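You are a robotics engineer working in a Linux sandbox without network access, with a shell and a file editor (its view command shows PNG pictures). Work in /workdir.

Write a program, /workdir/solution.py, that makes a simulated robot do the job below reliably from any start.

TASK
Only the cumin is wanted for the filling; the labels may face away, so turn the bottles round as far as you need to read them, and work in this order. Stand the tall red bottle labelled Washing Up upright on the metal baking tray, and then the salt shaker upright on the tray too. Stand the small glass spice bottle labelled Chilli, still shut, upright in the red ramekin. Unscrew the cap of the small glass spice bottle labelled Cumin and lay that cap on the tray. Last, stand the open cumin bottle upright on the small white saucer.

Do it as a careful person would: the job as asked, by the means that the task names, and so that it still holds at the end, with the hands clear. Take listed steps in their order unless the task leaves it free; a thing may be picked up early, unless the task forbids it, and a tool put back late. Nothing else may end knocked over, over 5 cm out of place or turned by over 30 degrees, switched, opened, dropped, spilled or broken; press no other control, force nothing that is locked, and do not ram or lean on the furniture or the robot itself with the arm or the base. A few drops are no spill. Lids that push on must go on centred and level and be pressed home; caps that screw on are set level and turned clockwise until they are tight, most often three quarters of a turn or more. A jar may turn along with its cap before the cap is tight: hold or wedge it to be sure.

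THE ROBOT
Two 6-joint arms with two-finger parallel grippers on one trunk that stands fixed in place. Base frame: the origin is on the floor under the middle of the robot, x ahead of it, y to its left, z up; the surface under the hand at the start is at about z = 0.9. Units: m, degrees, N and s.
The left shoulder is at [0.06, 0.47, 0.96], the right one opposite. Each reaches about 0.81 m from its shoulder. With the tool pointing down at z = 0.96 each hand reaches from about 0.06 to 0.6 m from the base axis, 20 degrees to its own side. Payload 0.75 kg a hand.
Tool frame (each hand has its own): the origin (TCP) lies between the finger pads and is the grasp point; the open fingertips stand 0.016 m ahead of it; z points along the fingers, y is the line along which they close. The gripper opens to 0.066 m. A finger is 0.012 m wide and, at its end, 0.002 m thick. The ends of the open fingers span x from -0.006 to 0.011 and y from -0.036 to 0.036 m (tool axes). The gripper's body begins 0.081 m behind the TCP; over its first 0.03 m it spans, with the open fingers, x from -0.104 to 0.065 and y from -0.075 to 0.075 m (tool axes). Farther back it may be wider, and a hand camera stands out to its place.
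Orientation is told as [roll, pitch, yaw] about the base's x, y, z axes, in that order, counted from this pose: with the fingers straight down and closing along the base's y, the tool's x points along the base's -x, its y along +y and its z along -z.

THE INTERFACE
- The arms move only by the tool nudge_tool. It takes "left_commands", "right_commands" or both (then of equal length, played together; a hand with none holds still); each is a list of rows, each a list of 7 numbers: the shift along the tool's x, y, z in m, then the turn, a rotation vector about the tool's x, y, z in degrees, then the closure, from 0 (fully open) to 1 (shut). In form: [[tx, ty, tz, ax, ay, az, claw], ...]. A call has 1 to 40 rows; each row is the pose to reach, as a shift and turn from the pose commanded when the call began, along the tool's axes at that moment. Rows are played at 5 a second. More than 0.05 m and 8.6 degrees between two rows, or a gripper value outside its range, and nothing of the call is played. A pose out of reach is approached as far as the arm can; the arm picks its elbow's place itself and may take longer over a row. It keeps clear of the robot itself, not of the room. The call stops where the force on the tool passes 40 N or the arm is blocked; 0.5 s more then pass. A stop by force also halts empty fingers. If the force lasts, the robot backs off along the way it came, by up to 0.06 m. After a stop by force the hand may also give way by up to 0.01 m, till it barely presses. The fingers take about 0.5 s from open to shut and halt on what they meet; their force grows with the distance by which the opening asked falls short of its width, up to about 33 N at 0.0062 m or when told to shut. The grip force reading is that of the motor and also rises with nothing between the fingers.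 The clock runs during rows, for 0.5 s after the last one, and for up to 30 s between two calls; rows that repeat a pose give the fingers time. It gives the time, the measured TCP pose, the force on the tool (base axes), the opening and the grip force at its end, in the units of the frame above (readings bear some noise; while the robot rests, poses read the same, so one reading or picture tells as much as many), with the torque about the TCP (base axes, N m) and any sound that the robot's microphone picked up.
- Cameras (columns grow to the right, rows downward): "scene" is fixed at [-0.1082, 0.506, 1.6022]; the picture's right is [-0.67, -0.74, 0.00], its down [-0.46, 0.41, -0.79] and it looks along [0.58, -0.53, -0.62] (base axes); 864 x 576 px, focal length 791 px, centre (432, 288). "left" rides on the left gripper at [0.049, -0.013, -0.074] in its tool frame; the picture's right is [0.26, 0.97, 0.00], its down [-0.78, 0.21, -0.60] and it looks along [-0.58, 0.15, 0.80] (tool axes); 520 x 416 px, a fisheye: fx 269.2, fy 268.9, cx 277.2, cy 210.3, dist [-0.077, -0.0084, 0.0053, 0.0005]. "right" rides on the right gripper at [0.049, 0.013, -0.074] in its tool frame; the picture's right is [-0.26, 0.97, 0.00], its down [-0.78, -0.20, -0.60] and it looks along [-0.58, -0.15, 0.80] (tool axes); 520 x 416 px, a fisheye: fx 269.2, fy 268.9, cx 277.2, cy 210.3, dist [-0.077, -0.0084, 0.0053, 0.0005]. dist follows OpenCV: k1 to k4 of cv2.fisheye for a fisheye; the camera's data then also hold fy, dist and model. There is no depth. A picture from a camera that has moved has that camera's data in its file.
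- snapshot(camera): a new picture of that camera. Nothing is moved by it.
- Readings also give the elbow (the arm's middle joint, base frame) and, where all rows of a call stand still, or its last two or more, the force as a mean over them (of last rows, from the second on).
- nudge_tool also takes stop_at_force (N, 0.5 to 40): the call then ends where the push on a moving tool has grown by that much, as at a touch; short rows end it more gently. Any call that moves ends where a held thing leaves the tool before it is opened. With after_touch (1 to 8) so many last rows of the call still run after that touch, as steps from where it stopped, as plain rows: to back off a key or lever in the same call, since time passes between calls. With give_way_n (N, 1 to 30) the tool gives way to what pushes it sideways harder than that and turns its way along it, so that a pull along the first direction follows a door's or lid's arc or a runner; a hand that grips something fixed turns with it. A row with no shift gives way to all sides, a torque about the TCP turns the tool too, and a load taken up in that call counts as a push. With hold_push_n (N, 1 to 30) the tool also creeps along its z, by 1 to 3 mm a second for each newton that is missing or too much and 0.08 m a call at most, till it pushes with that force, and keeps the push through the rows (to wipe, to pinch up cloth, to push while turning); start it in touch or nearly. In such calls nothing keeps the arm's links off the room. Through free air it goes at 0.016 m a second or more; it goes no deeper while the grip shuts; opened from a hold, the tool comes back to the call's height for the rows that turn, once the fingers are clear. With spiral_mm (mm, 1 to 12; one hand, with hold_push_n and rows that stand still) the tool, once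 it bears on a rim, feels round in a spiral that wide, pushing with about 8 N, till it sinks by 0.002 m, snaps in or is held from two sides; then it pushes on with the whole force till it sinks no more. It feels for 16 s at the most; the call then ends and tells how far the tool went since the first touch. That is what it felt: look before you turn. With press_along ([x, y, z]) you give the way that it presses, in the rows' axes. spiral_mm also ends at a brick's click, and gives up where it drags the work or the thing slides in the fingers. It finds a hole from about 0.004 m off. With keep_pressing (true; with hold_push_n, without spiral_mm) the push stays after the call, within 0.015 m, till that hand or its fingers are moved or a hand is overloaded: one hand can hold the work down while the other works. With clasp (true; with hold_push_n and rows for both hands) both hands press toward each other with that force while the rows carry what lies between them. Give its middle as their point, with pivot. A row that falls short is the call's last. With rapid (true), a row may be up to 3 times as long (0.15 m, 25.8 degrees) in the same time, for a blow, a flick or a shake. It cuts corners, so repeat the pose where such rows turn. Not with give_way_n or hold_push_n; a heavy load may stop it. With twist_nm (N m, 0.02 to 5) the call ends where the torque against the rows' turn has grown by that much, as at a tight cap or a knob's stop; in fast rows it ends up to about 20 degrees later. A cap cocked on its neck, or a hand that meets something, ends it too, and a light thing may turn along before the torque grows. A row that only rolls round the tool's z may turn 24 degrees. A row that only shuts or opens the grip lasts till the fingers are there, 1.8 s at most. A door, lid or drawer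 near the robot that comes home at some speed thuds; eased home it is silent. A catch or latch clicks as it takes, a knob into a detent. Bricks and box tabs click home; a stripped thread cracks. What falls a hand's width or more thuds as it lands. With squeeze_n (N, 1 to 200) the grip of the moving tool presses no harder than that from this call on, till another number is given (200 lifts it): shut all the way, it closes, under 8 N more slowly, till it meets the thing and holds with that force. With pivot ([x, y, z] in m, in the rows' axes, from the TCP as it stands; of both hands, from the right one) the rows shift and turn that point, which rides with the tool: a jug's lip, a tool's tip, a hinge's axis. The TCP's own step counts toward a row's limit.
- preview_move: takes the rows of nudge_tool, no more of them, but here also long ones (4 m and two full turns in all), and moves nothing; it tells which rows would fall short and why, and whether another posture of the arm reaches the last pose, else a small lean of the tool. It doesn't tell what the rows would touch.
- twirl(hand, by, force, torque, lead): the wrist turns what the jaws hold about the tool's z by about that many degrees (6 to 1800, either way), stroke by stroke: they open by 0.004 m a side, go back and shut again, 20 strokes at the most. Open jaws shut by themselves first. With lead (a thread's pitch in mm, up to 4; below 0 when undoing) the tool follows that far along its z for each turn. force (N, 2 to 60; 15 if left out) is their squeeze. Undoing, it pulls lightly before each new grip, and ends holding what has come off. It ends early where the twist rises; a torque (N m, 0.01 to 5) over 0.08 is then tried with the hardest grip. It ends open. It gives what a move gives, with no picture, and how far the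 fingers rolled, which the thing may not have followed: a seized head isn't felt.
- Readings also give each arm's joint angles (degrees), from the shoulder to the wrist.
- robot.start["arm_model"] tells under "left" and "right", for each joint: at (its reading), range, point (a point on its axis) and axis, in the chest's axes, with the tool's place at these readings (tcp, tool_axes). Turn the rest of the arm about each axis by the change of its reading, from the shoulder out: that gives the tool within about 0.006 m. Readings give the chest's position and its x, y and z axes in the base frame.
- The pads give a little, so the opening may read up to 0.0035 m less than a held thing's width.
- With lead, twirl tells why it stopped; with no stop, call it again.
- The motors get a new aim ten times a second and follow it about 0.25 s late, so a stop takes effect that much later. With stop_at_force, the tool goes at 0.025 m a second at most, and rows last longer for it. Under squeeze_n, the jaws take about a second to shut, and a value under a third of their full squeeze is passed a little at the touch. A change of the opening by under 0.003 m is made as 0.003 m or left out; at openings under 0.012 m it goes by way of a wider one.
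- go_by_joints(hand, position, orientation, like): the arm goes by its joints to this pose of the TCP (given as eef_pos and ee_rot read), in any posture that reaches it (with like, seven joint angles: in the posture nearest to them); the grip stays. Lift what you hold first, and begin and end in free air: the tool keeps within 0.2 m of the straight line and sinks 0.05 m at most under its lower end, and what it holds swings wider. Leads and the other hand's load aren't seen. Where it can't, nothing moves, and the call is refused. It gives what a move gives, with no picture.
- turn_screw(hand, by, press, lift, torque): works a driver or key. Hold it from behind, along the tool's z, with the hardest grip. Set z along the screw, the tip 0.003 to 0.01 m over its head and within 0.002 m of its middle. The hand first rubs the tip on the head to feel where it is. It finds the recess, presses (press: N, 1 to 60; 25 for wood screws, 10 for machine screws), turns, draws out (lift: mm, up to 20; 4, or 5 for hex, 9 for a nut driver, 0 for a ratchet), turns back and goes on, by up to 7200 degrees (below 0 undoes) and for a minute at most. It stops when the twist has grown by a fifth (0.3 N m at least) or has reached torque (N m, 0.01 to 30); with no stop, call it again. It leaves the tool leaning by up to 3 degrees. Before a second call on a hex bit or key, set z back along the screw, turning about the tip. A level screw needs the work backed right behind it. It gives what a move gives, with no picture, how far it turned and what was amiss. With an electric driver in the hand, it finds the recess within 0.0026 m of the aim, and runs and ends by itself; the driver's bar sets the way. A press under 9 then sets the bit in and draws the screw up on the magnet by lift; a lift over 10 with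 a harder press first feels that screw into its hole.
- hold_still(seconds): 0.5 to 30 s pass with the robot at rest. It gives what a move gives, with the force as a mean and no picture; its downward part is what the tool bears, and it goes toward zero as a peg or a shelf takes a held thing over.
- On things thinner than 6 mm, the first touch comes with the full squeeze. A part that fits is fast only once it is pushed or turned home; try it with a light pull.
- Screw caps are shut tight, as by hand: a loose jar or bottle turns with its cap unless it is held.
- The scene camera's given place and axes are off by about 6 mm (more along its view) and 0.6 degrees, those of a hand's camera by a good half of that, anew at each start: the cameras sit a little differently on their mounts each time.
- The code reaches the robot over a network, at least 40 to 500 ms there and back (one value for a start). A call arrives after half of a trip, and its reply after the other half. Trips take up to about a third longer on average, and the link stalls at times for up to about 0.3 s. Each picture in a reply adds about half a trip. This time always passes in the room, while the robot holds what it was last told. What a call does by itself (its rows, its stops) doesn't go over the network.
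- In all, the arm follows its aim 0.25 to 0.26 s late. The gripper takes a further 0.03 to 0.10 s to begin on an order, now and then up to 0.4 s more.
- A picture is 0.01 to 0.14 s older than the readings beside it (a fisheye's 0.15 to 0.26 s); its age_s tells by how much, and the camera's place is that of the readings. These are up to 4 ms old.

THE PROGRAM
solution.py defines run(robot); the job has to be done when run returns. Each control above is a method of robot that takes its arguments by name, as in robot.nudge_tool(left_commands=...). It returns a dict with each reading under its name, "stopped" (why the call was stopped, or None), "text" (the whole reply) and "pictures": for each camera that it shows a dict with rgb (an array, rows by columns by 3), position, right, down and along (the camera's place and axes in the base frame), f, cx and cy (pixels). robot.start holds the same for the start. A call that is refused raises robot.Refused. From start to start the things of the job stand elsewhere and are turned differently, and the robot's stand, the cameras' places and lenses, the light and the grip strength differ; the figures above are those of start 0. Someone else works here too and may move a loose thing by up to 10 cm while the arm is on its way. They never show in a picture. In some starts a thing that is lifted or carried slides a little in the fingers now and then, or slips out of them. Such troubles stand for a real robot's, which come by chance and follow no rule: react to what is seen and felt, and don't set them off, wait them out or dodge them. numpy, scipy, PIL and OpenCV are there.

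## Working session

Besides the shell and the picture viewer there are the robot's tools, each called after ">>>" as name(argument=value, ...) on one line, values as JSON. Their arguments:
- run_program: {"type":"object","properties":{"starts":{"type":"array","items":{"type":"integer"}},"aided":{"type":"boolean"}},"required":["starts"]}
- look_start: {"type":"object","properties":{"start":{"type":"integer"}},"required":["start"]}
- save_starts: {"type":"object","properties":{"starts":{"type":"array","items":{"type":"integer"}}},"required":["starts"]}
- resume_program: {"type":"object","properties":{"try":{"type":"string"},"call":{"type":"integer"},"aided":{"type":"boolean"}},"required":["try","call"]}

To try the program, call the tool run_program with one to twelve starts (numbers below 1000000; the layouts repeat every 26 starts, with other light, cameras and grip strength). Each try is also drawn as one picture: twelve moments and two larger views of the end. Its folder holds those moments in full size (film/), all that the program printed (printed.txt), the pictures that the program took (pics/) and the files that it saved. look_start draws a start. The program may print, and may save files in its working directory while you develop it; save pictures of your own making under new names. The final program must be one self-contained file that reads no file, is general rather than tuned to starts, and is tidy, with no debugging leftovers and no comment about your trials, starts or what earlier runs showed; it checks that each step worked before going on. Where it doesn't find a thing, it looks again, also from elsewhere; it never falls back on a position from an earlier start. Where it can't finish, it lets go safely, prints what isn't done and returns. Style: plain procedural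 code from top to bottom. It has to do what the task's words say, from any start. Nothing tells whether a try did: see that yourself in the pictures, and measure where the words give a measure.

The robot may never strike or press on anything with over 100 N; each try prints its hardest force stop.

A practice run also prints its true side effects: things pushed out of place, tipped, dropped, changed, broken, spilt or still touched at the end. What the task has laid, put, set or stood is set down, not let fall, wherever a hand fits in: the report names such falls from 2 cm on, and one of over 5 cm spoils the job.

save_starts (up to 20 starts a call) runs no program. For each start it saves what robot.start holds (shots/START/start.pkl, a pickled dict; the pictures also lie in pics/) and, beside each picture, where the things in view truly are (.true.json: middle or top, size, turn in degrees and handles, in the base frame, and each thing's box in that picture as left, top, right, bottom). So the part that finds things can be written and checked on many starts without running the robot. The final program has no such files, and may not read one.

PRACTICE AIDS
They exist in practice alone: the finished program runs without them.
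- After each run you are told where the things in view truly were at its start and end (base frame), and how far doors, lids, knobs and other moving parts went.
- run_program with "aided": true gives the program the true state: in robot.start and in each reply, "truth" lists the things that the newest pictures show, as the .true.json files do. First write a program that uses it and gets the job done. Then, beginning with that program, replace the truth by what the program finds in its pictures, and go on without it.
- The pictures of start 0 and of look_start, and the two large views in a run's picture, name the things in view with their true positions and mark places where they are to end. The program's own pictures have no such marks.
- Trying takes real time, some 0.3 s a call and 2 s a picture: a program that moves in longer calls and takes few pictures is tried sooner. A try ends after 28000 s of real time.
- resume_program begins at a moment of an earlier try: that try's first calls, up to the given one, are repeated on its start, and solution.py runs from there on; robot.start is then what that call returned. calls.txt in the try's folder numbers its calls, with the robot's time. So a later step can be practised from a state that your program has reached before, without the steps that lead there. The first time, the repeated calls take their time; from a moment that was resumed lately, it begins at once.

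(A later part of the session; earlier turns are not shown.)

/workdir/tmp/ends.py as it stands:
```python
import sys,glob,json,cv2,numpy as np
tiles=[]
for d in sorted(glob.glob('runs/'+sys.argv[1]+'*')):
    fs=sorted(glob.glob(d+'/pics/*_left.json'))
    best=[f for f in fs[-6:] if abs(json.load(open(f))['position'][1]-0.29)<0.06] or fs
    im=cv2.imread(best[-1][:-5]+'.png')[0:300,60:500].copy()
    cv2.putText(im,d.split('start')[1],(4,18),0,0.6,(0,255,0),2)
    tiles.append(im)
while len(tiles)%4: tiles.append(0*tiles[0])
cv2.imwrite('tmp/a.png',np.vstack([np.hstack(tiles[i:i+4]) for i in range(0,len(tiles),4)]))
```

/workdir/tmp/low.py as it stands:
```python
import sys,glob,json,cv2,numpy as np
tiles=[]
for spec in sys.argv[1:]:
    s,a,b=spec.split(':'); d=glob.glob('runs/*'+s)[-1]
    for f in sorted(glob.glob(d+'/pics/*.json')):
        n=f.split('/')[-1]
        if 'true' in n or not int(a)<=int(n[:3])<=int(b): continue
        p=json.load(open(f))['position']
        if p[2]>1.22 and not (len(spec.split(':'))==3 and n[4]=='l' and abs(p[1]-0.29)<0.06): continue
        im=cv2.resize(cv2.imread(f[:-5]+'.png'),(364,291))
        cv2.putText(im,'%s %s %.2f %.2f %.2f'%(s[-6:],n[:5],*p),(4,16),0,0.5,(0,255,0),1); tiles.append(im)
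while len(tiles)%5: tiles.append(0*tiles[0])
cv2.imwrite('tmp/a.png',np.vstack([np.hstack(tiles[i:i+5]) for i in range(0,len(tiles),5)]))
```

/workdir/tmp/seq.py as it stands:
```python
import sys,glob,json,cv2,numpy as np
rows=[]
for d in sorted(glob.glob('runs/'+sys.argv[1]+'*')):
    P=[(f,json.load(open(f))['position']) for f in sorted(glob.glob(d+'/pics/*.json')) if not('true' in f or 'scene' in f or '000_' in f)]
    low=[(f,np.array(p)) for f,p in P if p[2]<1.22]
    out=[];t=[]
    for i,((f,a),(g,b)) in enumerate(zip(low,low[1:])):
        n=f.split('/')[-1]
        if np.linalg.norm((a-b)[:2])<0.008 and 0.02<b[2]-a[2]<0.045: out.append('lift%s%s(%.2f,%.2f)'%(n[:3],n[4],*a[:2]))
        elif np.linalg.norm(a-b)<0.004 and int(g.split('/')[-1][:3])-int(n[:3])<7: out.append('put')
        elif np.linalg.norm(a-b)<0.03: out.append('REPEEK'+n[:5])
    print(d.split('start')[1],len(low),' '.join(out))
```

View /workdir/tmp/a.png

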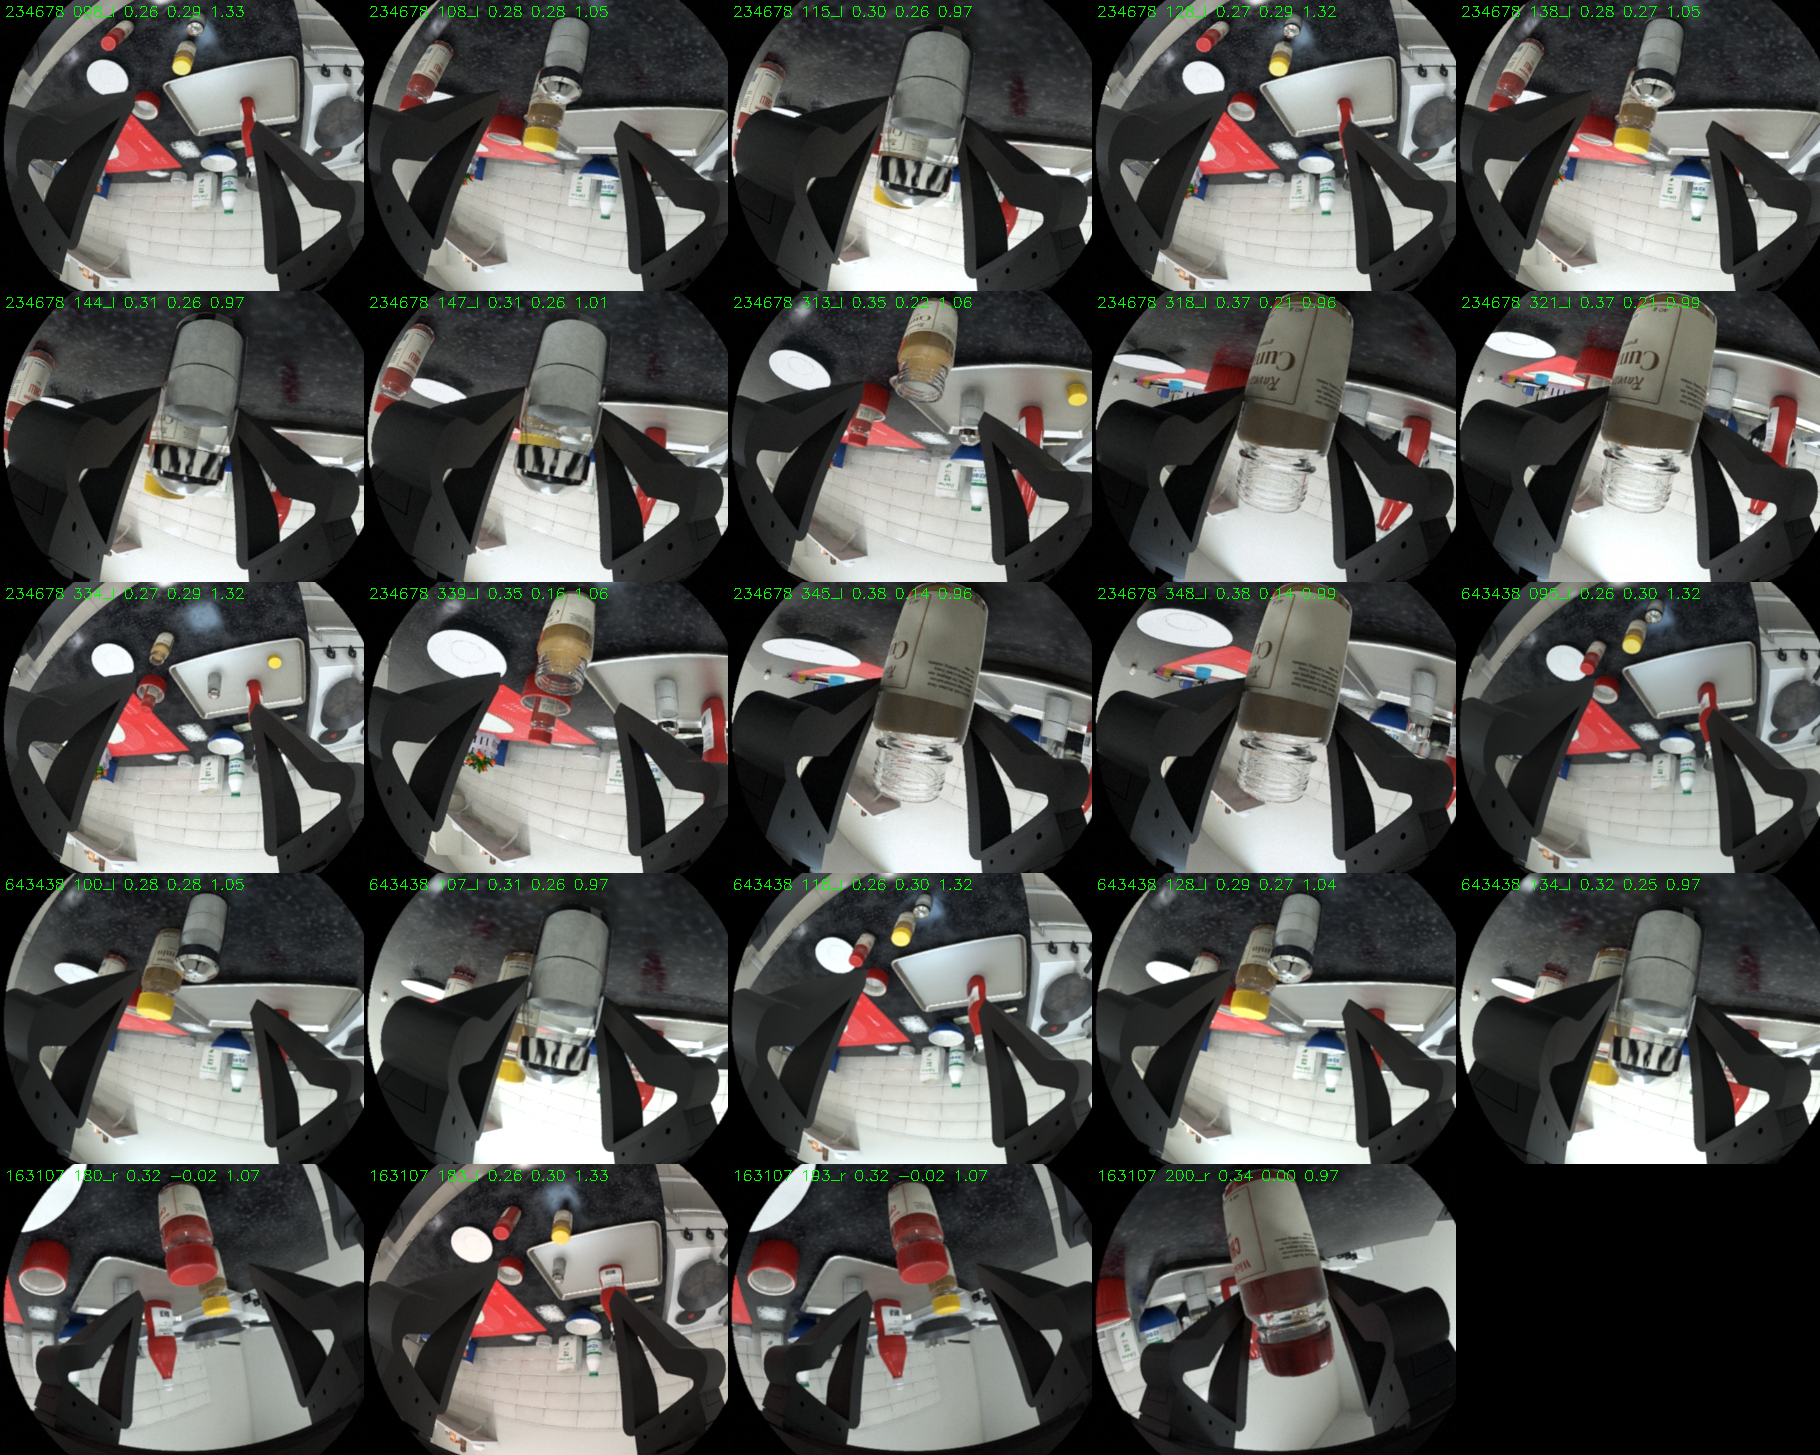

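>>> run_program(starts=[929699,585937,656680,539170,960823,721565,238911,128313,608823,309366,840490,596020], aided=false)

```text
start 929699: the program ran to its end; ended at 726 s after 323 calls; force stops 0; side effects: none; picture: runs/024_start929699/film.png
truly, at the start (base frame, m): washing-up liquid middle [0.338, 0.43, 1.012], turned -82.0 degrees; baking tray middle [0.66, 0.28, 0.909], turned -90.0 degrees; salt shaker middle [0.38, 0.26, 0.944], turned 90.0 degrees; spice jar middle [0.407, 0.084, 0.95], turned 56.0 degrees; ramekin middle [0.58, 0.0, 0.923], turned -90.0 degrees; spice jar middle [0.345, 0.196, 0.95], turned -41.0 degrees; saucer middle [0.43, -0.06, 0.91], turned -90.0 degrees; lid middle [0.345, 0.196, 0.994], turned -41.0 degrees; lid middle [0.407, 0.084, 0.994], turned 56.0 degrees; dough scrap middle [0.602, -0.545, 0.904]; dough round middle [0.624, -0.504, 0.906]; round dough cutter middle [0.652, -0.432, 0.925], turned -83.0 degrees; dough round middle [0.634, -0.564, 0.905]; top left chest drawer middle [0.498, 0.225, 0.78], slid to 0.0 (shut 0.0, open 0.475)
truly, at the end (base frame, m): washing-up liquid middle [0.668, 0.301, 1.016], turned -90.0 degrees; baking tray middle [0.66, 0.28, 0.909], turned -90.0 degrees; salt shaker middle [0.59, 0.204, 0.948], turned 137.0 degrees; spice jar middle [0.58, 0.001, 0.958], turned 41.0 degrees; ramekin middle [0.58, 0.0, 0.923], turned -90.0 degrees; spice jar middle [0.429, -0.059, 0.956], turned -54.0 degrees; saucer middle [0.43, -0.06, 0.91], turned -90.0 degrees; lid middle [0.58, 0.001, 1.002], turned 41.0 degrees
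truly, parts that move: top left chest drawer slides from 0 (shut) to 475 (open) mm: 0 at the start, 0 to 0 on the way, 0 at the end; cooker oven dial turns from 0 (shut) to 260 (open) degrees: 0 at the start, 0 to 0 on the way, 0 at the end; second left chest drawer slides from 0 (shut) to 475 (open) mm: 0 at the start, 0 to 0 on the way, 0 at the end; cooker front right knob turns from 180 (shut) to 0 (open) degrees: 180 at the start, 180 to 180 on the way, 180 at the end; cooker back right knob turns from 180 (shut) to 0 (open) degrees: 180 at the start, 180 to 180 on the way, 180 at the end

start 585937: the program ran to its end; ended at 851 s after 383 calls; force stops 0; side effects: none; picture: runs/024_start585937/film.png
truly, at the start (base frame, m): washing-up liquid middle [0.44, 0.339, 1.012], turned -53.0 degrees; baking tray middle [0.66, 0.23, 0.909], turned -90.0 degrees; salt shaker middle [0.38, 0.21, 0.944], turned 90.0 degrees; spice jar middle [0.351, 0.145, 0.95], turned 93.0 degrees; ramekin middle [0.58, -0.05, 0.923], turned -90.0 degrees; spice jar middle [0.471, 0.181, 0.95], turned 41.0 degrees; saucer middle [0.43, -0.11, 0.91], turned -90.0 degrees; dough scrap middle [0.602, -0.595, 0.904]; dough round middle [0.624, -0.554, 0.906]; round dough cutter middle [0.652, -0.482, 0.925], turned -83.0 degrees; dough round middle [0.634, -0.614, 0.905]
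truly, at the end (base frame, m): washing-up liquid middle [0.688, 0.249, 1.016], turned -53.0 degrees; baking tray middle [0.66, 0.23, 0.909], turned -90.0 degrees; salt shaker middle [0.609, 0.113, 0.948], turned 135.0 degrees; spice jar middle [0.58, -0.048, 0.958], turned 65.0 degrees; ramekin middle [0.58, -0.05, 0.923], turned -90.0 degrees; spice jar middle [0.431, -0.109, 0.956], turned 19.0 degrees; saucer middle [0.43, -0.11, 0.91], turned -90.0 degrees; lid middle [0.58, -0.048, 1.002], turned 65.0 degrees
truly, parts that move: cooker oven dial turns from 0 (shut) to 260 (open) degrees: 0 at the start, 0 to 0 on the way, 0 at the end; top left chest drawer slides from 0 (shut) to 475 (open) mm: 0 at the start, 0 to 0 on the way, 0 at the end; cooker front right knob turns from 180 (shut) to 0 (open) degrees: 180 at the start, 180 to 180 on the way, 180 at the end; second left chest drawer slides from 0 (shut) to 475 (open) mm: 0 at the start, 0 to 0 on the way, 0 at the end; cooker back right knob turns from 180 (shut) to 0 (open) degrees: 180 at the start, 180 to 180 on the way, 180 at the end

start 656680: the program ran to its end; ended at 791 s after 364 calls; force stops 0; side effects: none; picture: runs/024_start656680/film.png
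truly, at the start (base frame, m): washing-up liquid middle [0.461, 0.364, 1.012], turned 7.0 degrees; baking tray middle [0.66, 0.23, 0.909], turned -90.0 degrees; salt shaker middle [0.38, 0.21, 0.944], turned 90.0 degrees; spice jar middle [0.313, 0.147, 0.95], turned 18.0 degrees; ramekin middle [0.58, -0.05, 0.923], turned -90.0 degrees; spice jar middle [0.438, 0.127, 0.95], turned 107.0 degrees; saucer middle [0.43, -0.11, 0.91], turned -90.0 degrees; dough scrap middle [0.602, -0.595, 0.904]; dough round middle [0.624, -0.554, 0.906]; round dough cutter middle [0.652, -0.482, 0.925], turned -83.0 degrees; dough round middle [0.634, -0.614, 0.905]
truly, at the end (base frame, m): washing-up liquid middle [0.687, 0.247, 1.016], turned 1.0 degrees; baking tray middle [0.66, 0.23, 0.909], turned -90.0 degrees; salt shaker middle [0.61, 0.15, 0.948], turned 118.0 degrees; spice jar middle [0.578, -0.047, 0.958], turned -10.0 degrees; ramekin middle [0.58, -0.05, 0.923], turned -90.0 degrees; spice jar middle [0.43, -0.109, 0.956], turned 91.0 degrees; saucer middle [0.43, -0.11, 0.91], turned -90.0 degrees; lid middle [0.578, -0.047, 1.002], turned -10.0 degrees
truly, parts that move: cooker oven dial turns from 0 (shut) to 260 (open) degrees: 0 at the start, 0 to 0 on the way, 0 at the end; top left chest drawer slides from 0 (shut) to 475 (open) mm: 0 at the start, 0 to 0 on the way, 0 at the end; cooker front right knob turns from 180 (shut) to 0 (open) degrees: 180 at the start, 180 to 180 on the way, 180 at the end; second left chest drawer slides from 0 (shut) to 475 (open) mm: 0 at the start, 0 to 0 on the way, 0 at the end; cooker back right knob turns from 180 (shut) to 0 (open) degrees: 180 at the start, 180 to 180 on the way, 180 at the end

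start 539170: the program ran to its end; ended at 854 s after 348 calls; force stops 0; side effects: none; picture: runs/024_start539170/film.png
truly, at the start (base frame, m): washing-up liquid middle [0.375, 0.302, 1.012], turned 96.0 degrees; baking tray middle [0.66, 0.23, 0.909], turned -90.0 degrees; salt shaker middle [0.38, 0.21, 0.944], turned 90.0 degrees; spice jar middle [0.364, 0.134, 0.95], turned -101.0 degrees; ramekin middle [0.58, -0.05, 0.923], turned -90.0 degrees; spice jar middle [0.416, 0.029, 0.95], turned -114.0 degrees; saucer middle [0.43, -0.11, 0.91], turned -90.0 degrees; lid middle [0.364, 0.134, 0.994], turned -101.0 degrees; lid middle [0.416, 0.029, 0.994], turned -114.0 degrees; dough scrap middle [0.602, -0.595, 0.904]; dough round middle [0.624, -0.554, 0.906]; round dough cutter middle [0.652, -0.482, 0.925], turned -83.0 degrees; top left chest drawer middle [0.498, 0.175, 0.78], slid to 0.0 (shut 0.0, open 0.475); dough round middle [0.634, -0.614, 0.905]
truly, at the end (base frame, m): washing-up liquid middle [0.688, 0.249, 1.016], turned 104.0 degrees; baking tray middle [0.66, 0.23, 0.909], turned -90.0 degrees; salt shaker middle [0.589, 0.152, 0.948], turned 118.0 degrees; spice jar middle [0.581, -0.046, 0.958], turned -105.0 degrees; ramekin middle [0.58, -0.05, 0.923], turned -90.0 degrees; spice jar middle [0.432, -0.107, 0.956], turned -119.0 degrees; saucer middle [0.43, -0.11, 0.91], turned -90.0 degrees; lid middle [0.581, -0.046, 1.002], turned -105.0 degrees
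truly, parts that move: top left chest drawer slides from 0 (shut) to 475 (open) mm: 0 at the start, 0 to 0 on the way, 0 at the end; cooker oven dial turns from 0 (shut) to 260 (open) degrees: 0 at the start, 0 to 0 on the way, 0 at the end; second left chest drawer slides from 0 (shut) to 475 (open) mm: 0 at the start, 0 to 0 on the way, 0 at the end; cooker front right knob turns from 180 (shut) to 0 (open) degrees: 180 at the start, 180 to 180 on the way, 180 at the end; cooker back right knob turns from 180 (shut) to 0 (open) degrees: 180 at the start, 180 to 180 on the way, 180 at the end

start 960823: the program ran to its end; ended at 742 s after 348 calls; force stops 0; side effects: none; picture: runs/024_start960823/film.png
truly, at the start (base frame, m): washing-up liquid middle [0.49, 0.301, 1.012], turned 69.0 degrees; baking tray middle [0.71, 0.18, 0.909], turned -90.0 degrees; salt shaker middle [0.43, 0.16, 0.944], turned 90.0 degrees; spice jar middle [0.499, 0.026, 0.95], turned 43.0 degrees; ramekin middle [0.63, -0.1, 0.923], turned -90.0 degrees; spice jar middle [0.515, 0.112, 0.95], turned 74.0 degrees; saucer middle [0.48, -0.16, 0.91], turned -90.0 degrees
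truly, at the end (base frame, m): washing-up liquid middle [0.72, 0.222, 1.016], turned 69.0 degrees; baking tray middle [0.71, 0.18, 0.909], turned -90.0 degrees; salt shaker middle [0.68, 0.101, 0.948], turned 99.0 degrees; spice jar middle [0.632, -0.097, 0.958], turned 27.0 degrees; ramekin middle [0.63, -0.1, 0.923], turned -90.0 degrees; spice jar middle [0.479, -0.159, 0.956], turned 41.0 degrees; saucer middle [0.48, -0.16, 0.91], turned -90.0 degrees; lid middle [0.632, -0.097, 1.002], turned 27.0 degrees
truly, parts that move: cooker oven dial turns from 0 (shut) to 260 (open) degrees: 0 at the start, 0 to 0 on the way, 0 at the end; top left chest drawer slides from 0 (shut) to 475 (open) mm: 0 at the start, 0 to 0 on the way, 0 at the end; cooker front right knob turns from 180 (shut) to 0 (open) degrees: 180 at the start, 180 to 180 on the way, 180 at the end; second left chest drawer slides from 0 (shut) to 475 (open) mm: 0 at the start, 0 to 0 on the way, 0 at the end; cooker back right knob turns from 180 (shut) to 0 (open) degrees: 180 at the start, 180 to 180 on the way, 180 at the end

start 721565: the program ran to its end; ended at 852 s after 376 calls; force stops 0; side effects: none; picture: runs/024_start721565/film.png
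truly, at the start (base frame, m): washing-up liquid middle [0.346, 0.429, 1.012], turned -134.0 degrees; baking tray middle [0.66, 0.28, 0.909], turned -90.0 degrees; salt shaker middle [0.38, 0.26, 0.944], turned 90.0 degrees; spice jar middle [0.362, 0.14, 0.95], turned -172.0 degrees; ramekin middle [0.58, 0.0, 0.923], turned -90.0 degrees; spice jar middle [0.448, 0.24, 0.95], turned -5.0 degrees; saucer middle [0.43, -0.06, 0.91], turned -90.0 degrees; lid middle [0.448, 0.24, 0.994], turned -5.0 degrees; lid middle [0.362, 0.14, 0.994], turned -172.0 degrees; dough scrap middle [0.602, -0.545, 0.904]; dough round middle [0.624, -0.504, 0.906]; round dough cutter middle [0.652, -0.432, 0.925], turned -83.0 degrees; top left chest drawer middle [0.498, 0.225, 0.78], slid to 0.0 (shut 0.0, open 0.475); dough round middle [0.634, -0.564, 0.905]
truly, at the end (base frame, m): washing-up liquid middle [0.67, 0.301, 1.016], turned -140.0 degrees; baking tray middle [0.66, 0.28, 0.909], turned -90.0 degrees; salt shaker middle [0.589, 0.18, 0.948], turned 95.0 degrees; spice jar middle [0.581, 0.0, 0.958], turned -166.0 degrees; ramekin middle [0.58, 0.0, 0.923], turned -90.0 degrees; spice jar middle [0.43, -0.059, 0.956], turned -31.0 degrees; saucer middle [0.43, -0.06, 0.91], turned -90.0 degrees; lid middle [0.581, 0.0, 1.002], turned -166.0 degrees
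truly, parts that move: top left chest drawer slides from 0 (shut) to 475 (open) mm: 0 at the start, 0 to 0 on the way, 0 at the end; cooker oven dial turns from 0 (shut) to 260 (open) degrees: 0 at the start, 0 to 0 on the way, 0 at the end; second left chest drawer slides from 0 (shut) to 475 (open) mm: 0 at the start, 0 to 0 on the way, 0 at the end; cooker front right knob turns from 180 (shut) to 0 (open) degrees: 180 at the start, 180 to 180 on the way, 180 at the end; cooker back right knob turns from 180 (shut) to 0 (open) degrees: 180 at the start, 180 to 180 on the way, 180 at the end

start 238911: the program ran to its end; ended at 689 s after 320 calls; force stops 0; side effects: none; picture: runs/024_start238911/film.png
truly, at the start (base frame, m): washing-up liquid middle [0.335, 0.288, 1.012], turned -137.0 degrees; baking tray middle [0.66, 0.23, 0.909], turned -90.0 degrees; salt shaker middle [0.38, 0.21, 0.944], turned 90.0 degrees; spice jar middle [0.341, 0.016, 0.95], turned 72.0 degrees; ramekin middle [0.58, -0.05, 0.923], turned -90.0 degrees; spice jar middle [0.322, 0.125, 0.95], turned 41.0 degrees; saucer middle [0.43, -0.11, 0.91], turned -90.0 degrees; lid middle [0.322, 0.125, 0.994], turned 41.0 degrees; lid middle [0.341, 0.016, 0.994], turned 72.0 degrees; dough scrap middle [0.602, -0.595, 0.904]; dough round middle [0.624, -0.554, 0.906]; round dough cutter middle [0.652, -0.482, 0.925], turned -83.0 degrees; top left chest drawer middle [0.498, 0.175, 0.78], slid to 0.0 (shut 0.0, open 0.475); dough round middle [0.634, -0.614, 0.905]
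truly, at the end (base frame, m): washing-up liquid middle [0.69, 0.246, 1.016], turned -121.0 degrees; baking tray middle [0.66, 0.23, 0.909], turned -90.0 degrees; salt shaker middle [0.59, 0.15, 0.948], turned 98.0 degrees; spice jar middle [0.581, -0.048, 0.958], turned 51.0 degrees; ramekin middle [0.58, -0.05, 0.923], turned -90.0 degrees; spice jar middle [0.432, -0.107, 0.956], turned 41.0 degrees; saucer middle [0.43, -0.11, 0.91], turned -90.0 degrees; lid middle [0.581, -0.048, 1.002], turned 51.0 degrees; lid middle [0.593, 0.332, 0.913], turned 83.0 degrees
truly, parts that move: top left chest drawer slides from 0 (shut) to 475 (open) mm: 0 at the start, 0 to 0 on the way, 0 at the end; cooker oven dial turns from 0 (shut) to 260 (open) degrees: 0 at the start, 0 to 0 on the way, 0 at the end; second left chest drawer slides from 0 (shut) to 475 (open) mm: 0 at the start, 0 to 0 on the way, 0 at the end; cooker front right knob turns from 180 (shut) to 0 (open) degrees: 180 at the start, 180 to 180 on the way, 180 at the end; cooker back right knob turns from 180 (shut) to 0 (open) degrees: 180 at the start, 180 to 180 on the way, 180 at the end

start 128313: the program ran to its end; ended at 805 s after 347 calls; force stops 0; side effects: none; picture: runs/024_start128313/film.png
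truly, at the start (base frame, m): washing-up liquid middle [0.433, 0.401, 1.012], turned -7.0 degrees; baking tray middle [0.66, 0.23, 0.909], turned -90.0 degrees; salt shaker middle [0.38, 0.21, 0.944], turned 90.0 degrees; spice jar middle [0.317, 0.015, 0.95], turned 174.0 degrees; ramekin middle [0.58, -0.05, 0.923], turned -90.0 degrees; spice jar middle [0.429, 0.063, 0.95], turned 166.0 degrees; saucer middle [0.43, -0.11, 0.91], turned -90.0 degrees; dough scrap middle [0.602, -0.595, 0.904]; dough round middle [0.624, -0.554, 0.906]; round dough cutter middle [0.652, -0.482, 0.925], turned -83.0 degrees; dough round middle [0.634, -0.614, 0.905]
truly, at the end (base frame, m): washing-up liquid middle [0.691, 0.253, 1.016], turned -15.0 degrees; baking tray middle [0.66, 0.23, 0.909], turned -90.0 degrees; salt shaker middle [0.591, 0.152, 0.948], turned 97.0 degrees; spice jar middle [0.581, -0.048, 0.958], turned 150.0 degrees; ramekin middle [0.58, -0.05, 0.923], turned -90.0 degrees; spice jar middle [0.432, -0.107, 0.956], turned 156.0 degrees; saucer middle [0.43, -0.11, 0.91], turned -90.0 degrees; lid middle [0.581, -0.048, 1.002], turned 150.0 degrees; lid middle [0.593, 0.331, 0.913], turned -149.0 degrees
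truly, parts that move: cooker oven dial turns from 0 (shut) to 260 (open) degrees: 0 at the start, 0 to 0 on the way, 0 at the end; cooker front right knob turns from 180 (shut) to 0 (open) degrees: 180 at the start, 180 to 180 on the way, 180 at the end; top left chest drawer slides from 0 (shut) to 475 (open) mm: 0 at the start, 0 to 0 on the way, 0 at the end; second left chest drawer slides from 0 (shut) to 475 (open) mm: 0 at the start, 0 to 0 on the way, 0 at the end; cooker back right knob turns from 180 (shut) to 0 (open) degrees: 180 at the start, 180 to 180 on the way, 180 at the end

start 608823: the program ran to its end; ended at 760 s after 345 calls; force stops 0; side effects: none; picture: runs/024_start608823/film.png
truly, at the start (base frame, m): washing-up liquid middle [0.439, 0.343, 1.012], turned 119.0 degrees; baking tray middle [0.66, 0.23, 0.909], turned -90.0 degrees; salt shaker middle [0.38, 0.21, 0.944], turned 90.0 degrees; spice jar middle [0.415, 0.047, 0.95], turned -50.0 degrees; ramekin middle [0.58, -0.05, 0.923], turned -90.0 degrees; spice jar middle [0.483, 0.228, 0.95], turned 119.0 degrees; saucer middle [0.43, -0.11, 0.91], turned -90.0 degrees; lid middle [0.483, 0.228, 0.994], turned 119.0 degrees; lid middle [0.415, 0.047, 0.994], turned -50.0 degrees; dough scrap middle [0.602, -0.595, 0.904]; dough round middle [0.624, -0.554, 0.906]; top left chest drawer middle [0.498, 0.175, 0.78], slid to 0.0 (shut 0.0, open 0.475); round dough cutter middle [0.652, -0.482, 0.925], turned -83.0 degrees; dough round middle [0.634, -0.614, 0.905]
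truly, at the end (base frame, m): washing-up liquid middle [0.689, 0.249, 1.016], turned 118.0 degrees; baking tray middle [0.66, 0.23, 0.909], turned -90.0 degrees; salt shaker middle [0.611, 0.131, 0.948], turned 97.0 degrees; spice jar middle [0.581, -0.049, 0.958], turned -66.0 degrees; ramekin middle [0.58, -0.05, 0.923], turned -90.0 degrees; spice jar middle [0.429, -0.109, 0.956], turned 86.0 degrees; saucer middle [0.43, -0.11, 0.91], turned -90.0 degrees; lid middle [0.581, -0.049, 1.002], turned -66.0 degrees
truly, parts that move: top left chest drawer slides from 0 (shut) to 475 (open) mm: 0 at the start, 0 to 0 on the way, 0 at the end; cooker oven dial turns from 0 (shut) to 260 (open) degrees: 0 at the start, 0 to 0 on the way, 0 at the end; cooker front right knob turns from 180 (shut) to 0 (open) degrees: 180 at the start, 180 to 180 on the way, 180 at the end; second left chest drawer slides from 0 (shut) to 475 (open) mm: 0 at the start, 0 to 0 on the way, 0 at the end; cooker back right knob turns from 180 (shut) to 0 (open) degrees: 180 at the start, 180 to 180 on the way, 180 at the end

start 309366: the program ran to its end; ended at 799 s after 373 calls; force stops 0; side effects: none; picture: runs/024_start309366/film.png
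truly, at the start (base frame, m): washing-up liquid middle [0.516, 0.336, 1.012], turned -16.0 degrees; baking tray middle [0.71, 0.18, 0.909], turned -90.0 degrees; salt shaker middle [0.43, 0.16, 0.944], turned 90.0 degrees; spice jar middle [0.411, -0.045, 0.95], turned -79.0 degrees; ramekin middle [0.63, -0.1, 0.923], turned -90.0 degrees; spice jar middle [0.523, 0.144, 0.95], turned -56.0 degrees; saucer middle [0.48, -0.16, 0.91], turned -90.0 degrees; lid middle [0.411, -0.045, 0.994], turned -79.0 degrees; lid middle [0.523, 0.144, 0.994], turned -56.0 degrees
truly, at the end (base frame, m): washing-up liquid middle [0.72, 0.22, 1.016], turned -20.0 degrees; baking tray middle [0.71, 0.18, 0.909], turned -90.0 degrees; salt shaker middle [0.66, 0.079, 0.948], turned 96.0 degrees; spice jar middle [0.632, -0.097, 0.958], turned -92.0 degrees; ramekin middle [0.63, -0.1, 0.923], turned -90.0 degrees; spice jar middle [0.481, -0.155, 0.956], turned -85.0 degrees; saucer middle [0.48, -0.16, 0.91], turned -90.0 degrees; lid middle [0.632, -0.097, 1.002], turned -92.0 degrees
truly, parts that move: cooker oven dial turns from 0 (shut) to 260 (open) degrees: 0 at the start, 0 to 0 on the way, 0 at the end; top left chest drawer slides from 0 (shut) to 475 (open) mm: 0 at the start, 0 to 0 on the way, 0 at the end; cooker front right knob turns from 180 (shut) to 0 (open) degrees: 180 at the start, 180 to 180 on the way, 180 at the end; second left chest drawer slides from 0 (shut) to 475 (open) mm: 0 at the start, 0 to 0 on the way, 0 at the end; cooker back right knob turns from 180 (shut) to 0 (open) degrees: 180 at the start, 180 to 180 on the way, 180 at the end

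start 840490: the program ran to its end; ended at 913 s after 426 calls; force stops 0; side effects: none; picture: runs/024_start840490/film.png
truly, at the start (base frame, m): washing-up liquid middle [0.422, 0.374, 1.012], turned -148.0 degrees; baking tray middle [0.71, 0.23, 0.909], turned -90.0 degrees; salt shaker middle [0.43, 0.21, 0.944], turned 90.0 degrees; spice jar middle [0.335, -0.061, 0.95], turned -43.0 degrees; ramekin middle [0.63, -0.05, 0.923], turned -90.0 degrees; spice jar middle [0.533, 0.202, 0.95], turned -179.0 degrees; saucer middle [0.48, -0.11, 0.91], turned -90.0 degrees; lid middle [0.335, -0.061, 0.994], turned -43.0 degrees; dough scrap middle [0.652, -0.595, 0.904]
truly, at the end (base frame, m): washing-up liquid middle [0.699, 0.255, 1.016], turned -146.0 degrees; baking tray middle [0.71, 0.23, 0.909], turned -90.0 degrees; salt shaker middle [0.659, 0.089, 0.948], turned 92.0 degrees; spice jar middle [0.631, -0.049, 0.958], turned -64.0 degrees; ramekin middle [0.63, -0.05, 0.923], turned -90.0 degrees; spice jar middle [0.483, -0.11, 0.956], turned 145.0 degrees; saucer middle [0.48, -0.11, 0.91], turned -90.0 degrees; lid middle [0.631, -0.049, 1.002], turned -64.0 degrees
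truly, parts that move: cooker oven dial turns from 0 (shut) to 260 (open) degrees: 0 at the start, 0 to 0 on the way, 0 at the end; top left chest drawer slides from 0 (shut) to 475 (open) mm: 0 at the start, 0 to 0 on the way, 0 at the end; second left chest drawer slides from 0 (shut) to 475 (open) mm: 0 at the start, 0 to 0 on the way, 0 at the end; cooker front right knob turns from 180 (shut) to 0 (open) degrees: 180 at the start, 180 to 180 on the way, 180 at the end; cooker back right knob turns from 180 (shut) to 0 (open) degrees: 180 at the start, 180 to 180 on the way, 180 at the end

start 596020: the program ran to its end; ended at 784 s after 348 calls; force stops 0; side effects: none; picture: runs/024_start596020/film.png
truly, at the start (base frame, m): washing-up liquid middle [0.338, 0.307, 1.012], turned -67.0 degrees; baking tray middle [0.66, 0.23, 0.909], turned -90.0 degrees; salt shaker middle [0.38, 0.21, 0.944], turned 90.0 degrees; spice jar middle [0.3, 0.069, 0.95], turned -68.0 degrees; ramekin middle [0.58, -0.05, 0.923], turned -90.0 degrees; spice jar middle [0.471, 0.022, 0.95], turned -81.0 degrees; saucer middle [0.43, -0.11, 0.91], turned -90.0 degrees; lid middle [0.3, 0.069, 0.994], turned -68.0 degrees; lid middle [0.471, 0.022, 0.994], turned -81.0 degrees; top left chest drawer middle [0.498, 0.175, 0.78], slid to 0.0 (shut 0.0, open 0.475)
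truly, at the end (base frame, m): washing-up liquid middle [0.691, 0.254, 1.016], turned -56.0 degrees; baking tray middle [0.66, 0.23, 0.909], turned -90.0 degrees; salt shaker middle [0.591, 0.15, 0.948], turned 97.0 degrees; spice jar middle [0.579, -0.046, 0.958], turned -96.0 degrees; ramekin middle [0.58, -0.05, 0.923], turned -90.0 degrees; spice jar middle [0.431, -0.108, 0.956], turned -92.0 degrees; saucer middle [0.43, -0.11, 0.91], turned -90.0 degrees; lid middle [0.579, -0.046, 1.002], turned -96.0 degrees; lid middle [0.597, 0.331, 0.913], turned -46.0 degrees
truly, parts that move: top left chest drawer slides from 0 (shut) to 475 (open) mm: 0 at the start, 0 to 0 on the way, 0 at the end; cooker oven dial turns from 0 (shut) to 260 (open) degrees: 0 at the start, 0 to 0 on the way, 0 at the end; second left chest drawer slides from 0 (shut) to 475 (open) mm: 0 at the start, 0 to 0 on the way, 0 at the end; cooker front right knob turns from 180 (shut) to 0 (open) degrees: 180 at the start, 180 to 180 on the way, 180 at the end
```

```bash
cd /workdir && md5sum solution.py && cat runs/024*/printed.txt; python tmp/seq.py 024; python tmp/ends.py 024
```

```text
dcbc022cab74e8ae31d55905701ef987  solution.py
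128313 28 lift048l(0.35,0.40) put lift109l(0.30,0.25) put lift163r(0.26,-0.06) put lift229l(0.36,0.12) lift342l(0.32,0.17) put
238911 24 lift046l(0.26,0.33) put lift109l(0.31,0.26) put lift165r(0.28,-0.05) put lift311l(0.26,0.19) put
309366 30 lift046l(0.44,0.36) put lift107l(0.36,0.21) put lift199r(0.34,-0.10) put lift257l(0.45,0.19) lift372r(0.33,0.05) put
539170 28 lift048l(0.30,0.33) put lift118l(0.33,0.28) put lift173r(0.30,0.08) put lift229l(0.35,0.09) lift344l(0.31,0.17) put
585937 30 lift047l(0.36,0.36) put lift112l(0.35,0.29) put lift205r(0.31,0.07) put lift268l(0.39,0.23) lift380l(0.33,0.18) put
596020 28 lift047l(0.26,0.34) put lift114l(0.30,0.25) put lift170r(0.25,-0.01) put lift236l(0.40,0.08) lift349l(0.32,0.17) put
608823 28 lift047l(0.35,0.36) put lift108l(0.30,0.26) put lift169r(0.36,-0.02) put lift225l(0.40,0.27) lift342l(0.32,0.17) put
656680 28 lift046l(0.38,0.38) put lift114l(0.33,0.28) put lift177r(0.26,0.08) put lift244l(0.37,0.19) lift361l(0.33,0.18) put
721565 29 lift060l(0.25,0.43) put lift125l(0.30,0.30) put REPEEK181_l lift201l(0.29,0.19) put lift266l(0.36,0.27) lift379l(0.32,0.17) put
840490 32 lift104l(0.34,0.38) put lift159l(0.35,0.24) put lift223r(0.27,-0.12) put lift283l(0.44,0.23) lift409r(0.34,0.06) put
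929699 24 lift060l(0.25,0.43) put lift126l(0.35,0.34) put lift177r(0.35,0.01) put lift314l(0.28,0.25) put
960823 28 lift046l(0.41,0.33) put lift105l(0.36,0.21) put lift168r(0.43,-0.03) put lift223l(0.44,0.16) lift340r(0.34,0.05) put
```

View /workdir/tmp/a.png

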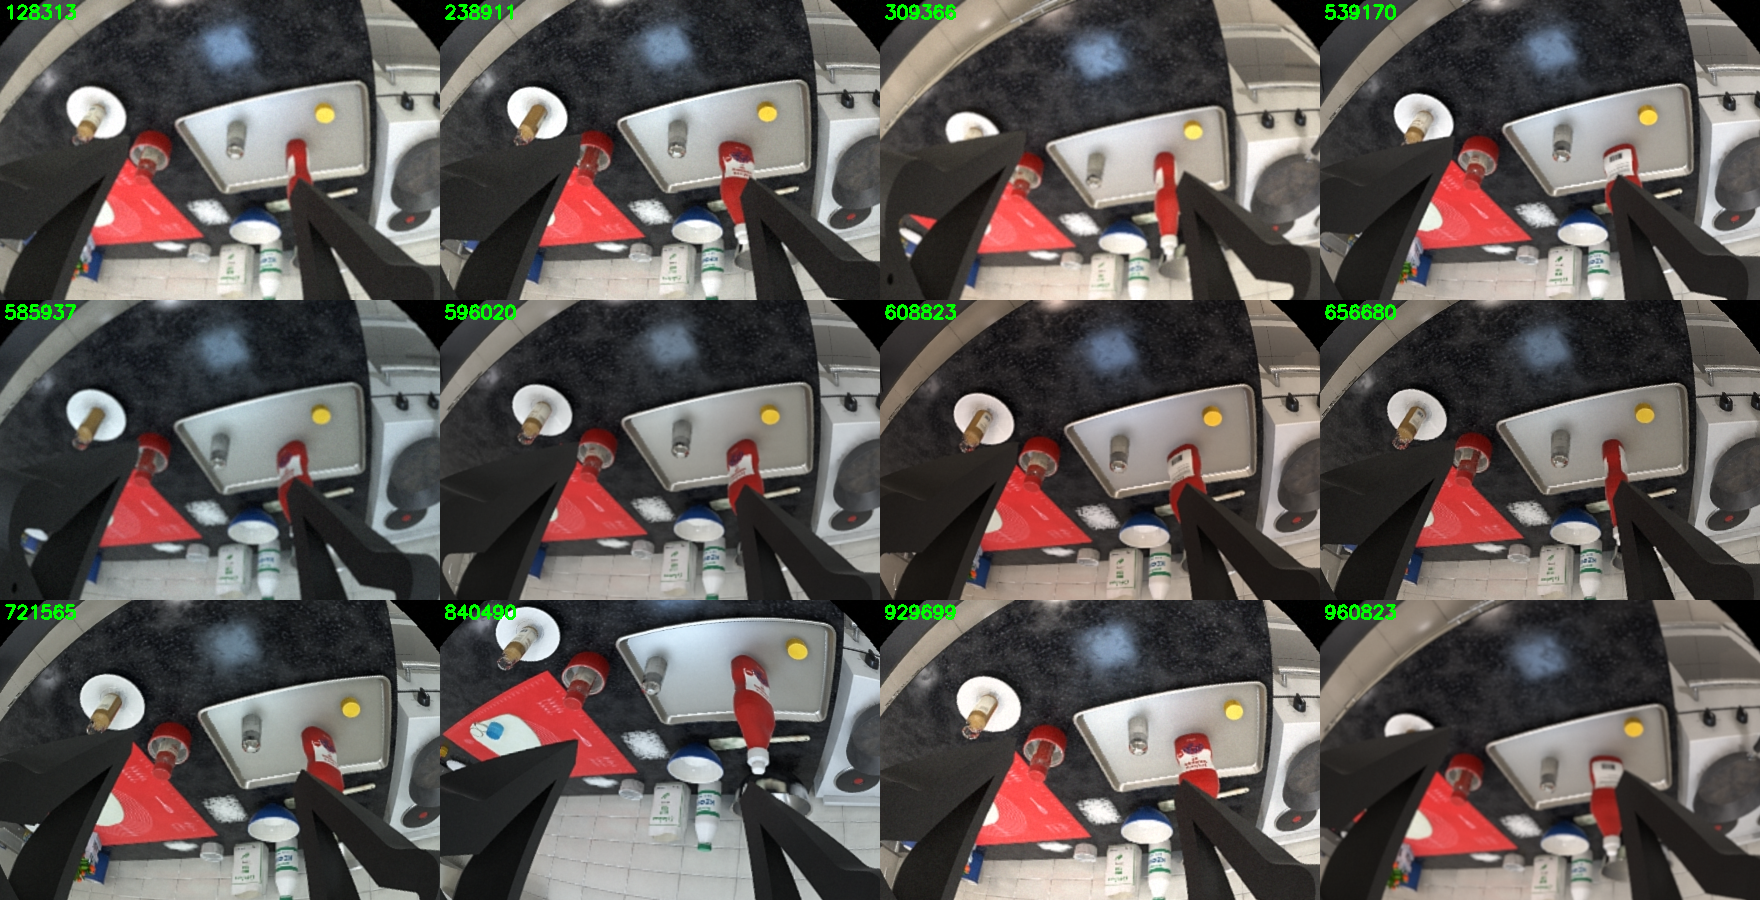

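```bash
cd /workdir && python tmp/low.py start309366:160:202 start585937:165:208 start840490:38:107 start264622:290:371
```

```text
(no output)
```

View /workdir/tmp/a.png

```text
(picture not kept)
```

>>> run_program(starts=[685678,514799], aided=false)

```text
start 685678: the program ran to its end; ended at 644 s after 295 calls; force stops 0; side effects: none; picture: runs/025_start685678/film.png
truly, at the start (base frame, m): washing-up liquid middle [0.429, 0.378, 1.012], turned 78.0 degrees; baking tray middle [0.66, 0.23, 0.909], turned -90.0 degrees; salt shaker middle [0.38, 0.21, 0.944], turned 90.0 degrees; spice jar middle [0.297, -0.057, 0.95], turned -45.0 degrees; ramekin middle [0.58, -0.05, 0.923], turned -90.0 degrees; spice jar middle [0.355, 0.074, 0.95], turned -82.0 degrees; saucer middle [0.43, -0.11, 0.91], turned -90.0 degrees; lid middle [0.297, -0.057, 0.994], turned -44.0 degrees; lid middle [0.355, 0.074, 0.994], turned -82.0 degrees; top left chest drawer middle [0.498, 0.175, 0.78], slid to 0.0 (shut 0.0, open 0.475)
truly, at the end (base frame, m): washing-up liquid middle [0.688, 0.25, 1.016], turned 72.0 degrees; baking tray middle [0.66, 0.23, 0.909], turned -90.0 degrees; salt shaker middle [0.59, 0.15, 0.948], turned 98.0 degrees; spice jar middle [0.578, -0.048, 0.958], turned -65.0 degrees; ramekin middle [0.58, -0.05, 0.923], turned -90.0 degrees; spice jar middle [0.43, -0.11, 0.956], turned -86.0 degrees; saucer middle [0.43, -0.11, 0.91], turned -90.0 degrees; lid middle [0.578, -0.048, 1.002], turned -65.0 degrees; lid middle [0.59, 0.33, 0.913], turned -39.0 degrees
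truly, parts that move: top left chest drawer slides from 0 (shut) to 475 (open) mm: 0 at the start, 0 to 0 on the way, 0 at the end; cooker oven dial turns from 0 (shut) to 260 (open) degrees: 0 at the start, 0 to 0 on the way, 0 at the end; cooker front right knob turns from 180 (shut) to 0 (open) degrees: 180 at the start, 180 to 180 on the way, 180 at the end; second left chest drawer slides from 0 (shut) to 475 (open) mm: 0 at the start, 0 to 0 on the way, 0 at the end

start 514799: the program ran to its end; ended at 397 s after 198 calls; force stops 0; side effects: spice jar tipped; picture: runs/025_start514799/film.png
truly, at the start (base frame, m): washing-up liquid middle [0.434, 0.28, 1.012], turned -5.0 degrees; baking tray middle [0.71, 0.18, 0.909], turned -90.0 degrees; salt shaker middle [0.43, 0.16, 0.944], turned 90.0 degrees; spice jar middle [0.517, -0.044, 0.95], turned -154.0 degrees; ramekin middle [0.63, -0.1, 0.923], turned -90.0 degrees; spice jar middle [0.494, 0.097, 0.95], turned -59.0 degrees; saucer middle [0.48, -0.16, 0.91], turned -90.0 degrees; lid middle [0.517, -0.044, 0.994], turned -154.0 degrees; lid middle [0.494, 0.097, 0.994], turned -59.0 degrees
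truly, at the end (base frame, m): washing-up liquid middle [0.723, 0.221, 1.016], turned 3.0 degrees; baking tray middle [0.71, 0.18, 0.909], turned -90.0 degrees; salt shaker middle [0.66, 0.12, 0.948], turned 99.0 degrees; spice jar middle [0.52, 0.058, 0.922], turned -54.0 degrees; ramekin middle [0.63, -0.1, 0.923], turned -90.0 degrees; spice jar middle [0.492, 0.099, 0.95], turned -61.0 degrees; saucer middle [0.48, -0.16, 0.91], turned -90.0 degrees; lid middle [0.492, 0.099, 0.994], turned -61.0 degrees
truly, parts that move: top left chest drawer slides from 0 (shut) to 475 (open) mm: 0 at the start, 0 to 0 on the way, 0 at the end; cooker oven dial turns from 0 (shut) to 260 (open) degrees: 0 at the start, 0 to 0 on the way, 0 at the end; second left chest drawer slides from 0 (shut) to 475 (open) mm: 0 at the start, 0 to 0 on the way, 0 at the end
Not done: stand the chilli bottle in the ramekin
Not done: unscrew the cap of the cumin bottle and lay it on the tray
Not done: stand the open cumin bottle on the saucer
```

```bash
cd /workdir; python tmp/seq.py 025; ls runs/025_start514799/pics | grep png | tr '\n' ' '; sed -n 125,175p runs/025_start514799/calls.txt | tr '\n' ';'; python tmp/low.py start514799:140:230
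```

```text
514799 15 lift046l(0.36,0.30) put lift101l(0.36,0.21) put lift198r(0.43,-0.08)
685678 24 lift046l(0.35,0.39) put lift100l(0.31,0.26) put lift158r(0.23,-0.12) put lift297l(0.30,0.14) put
000_left.png 000_right.png 000_scene.png 009_right.png 015_left.png 019_left.png 021_right.png 025_left.png 029_left.png 034_right.png 039_left.png 046_left.png 050_left.png 070_left.png 072_right.png 074_left.png 089_left.png 092_right.png 095_left.png 101_left.png 105_left.png 128_left.png 130_right.png 132_left.png 146_left.png 148_right.png 152_left.png 156_right.png 162_right.png 174_left.png 176_right.png 179_left.png 182_left.png 187_right.png 191_right.png 198_right.png 201_right.png 209_left.png 211_right.png 214_left.png 218_left.png 222_right.png 225_right.png 230_left.png 233_left.png 236_left.png 125 252.3 s snapshot;126 257.9 s nudge_tool;127 261.3 s nudge_tool;128 265.2 s nudge_tool;129 266.3 s hold_still;130 266.4 s snapshot;131 269.5 s nudge_tool;132 271.2 s nudge_tool;133 273.0 s nudge_tool;134 274.8 s nudge_tool;135 276.6 s nudge_tool;136 279.8 s nudge_tool;137 282.9 s nudge_tool;138 287.5 s nudge_tool;139 288.6 s hold_still;140 288.7 s snapshot;141 290.0 s hold_still;142 290.1 s snapshot;143 293.7 s nudge_tool;144 294.8 s hold_still;145 294.9 s snapshot;146 299.1 s nudge_tool;147 300.2 s hold_still;148 300.2 s snapshot;149 303.6 s nudge_tool;150 307.1 s nudge_tool;151 308.2 s hold_still;152 308.2 s snapshot;153 311.8 s nudge_tool;154 316.2 s nudge_tool;155 317.3 s hold_still;156 317.4 s snapshot;157 323.0 s nudge_tool;158 326.4 s nudge_tool;159 328.2 s nudge_tool;160 331.1 s nudge_tool;161 332.2 s hold_still;162 332.3 s snapshot;163 335.2 s nudge_tool;164 336.3 s hold_still;165 336.4 s snapshot;166 337.5 s nudge_tool;167 340.3 s nudge_tool;168 343.3 s nudge_tool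;169 347.9 s nudge_tool;170 348.7 s go_by_joints;171 349.7 s hold_still;172 349.8 s snapshot;173 351.1 s hold_still;174 351.2 s snapshot;175 354.9 s nudge_tool;
```

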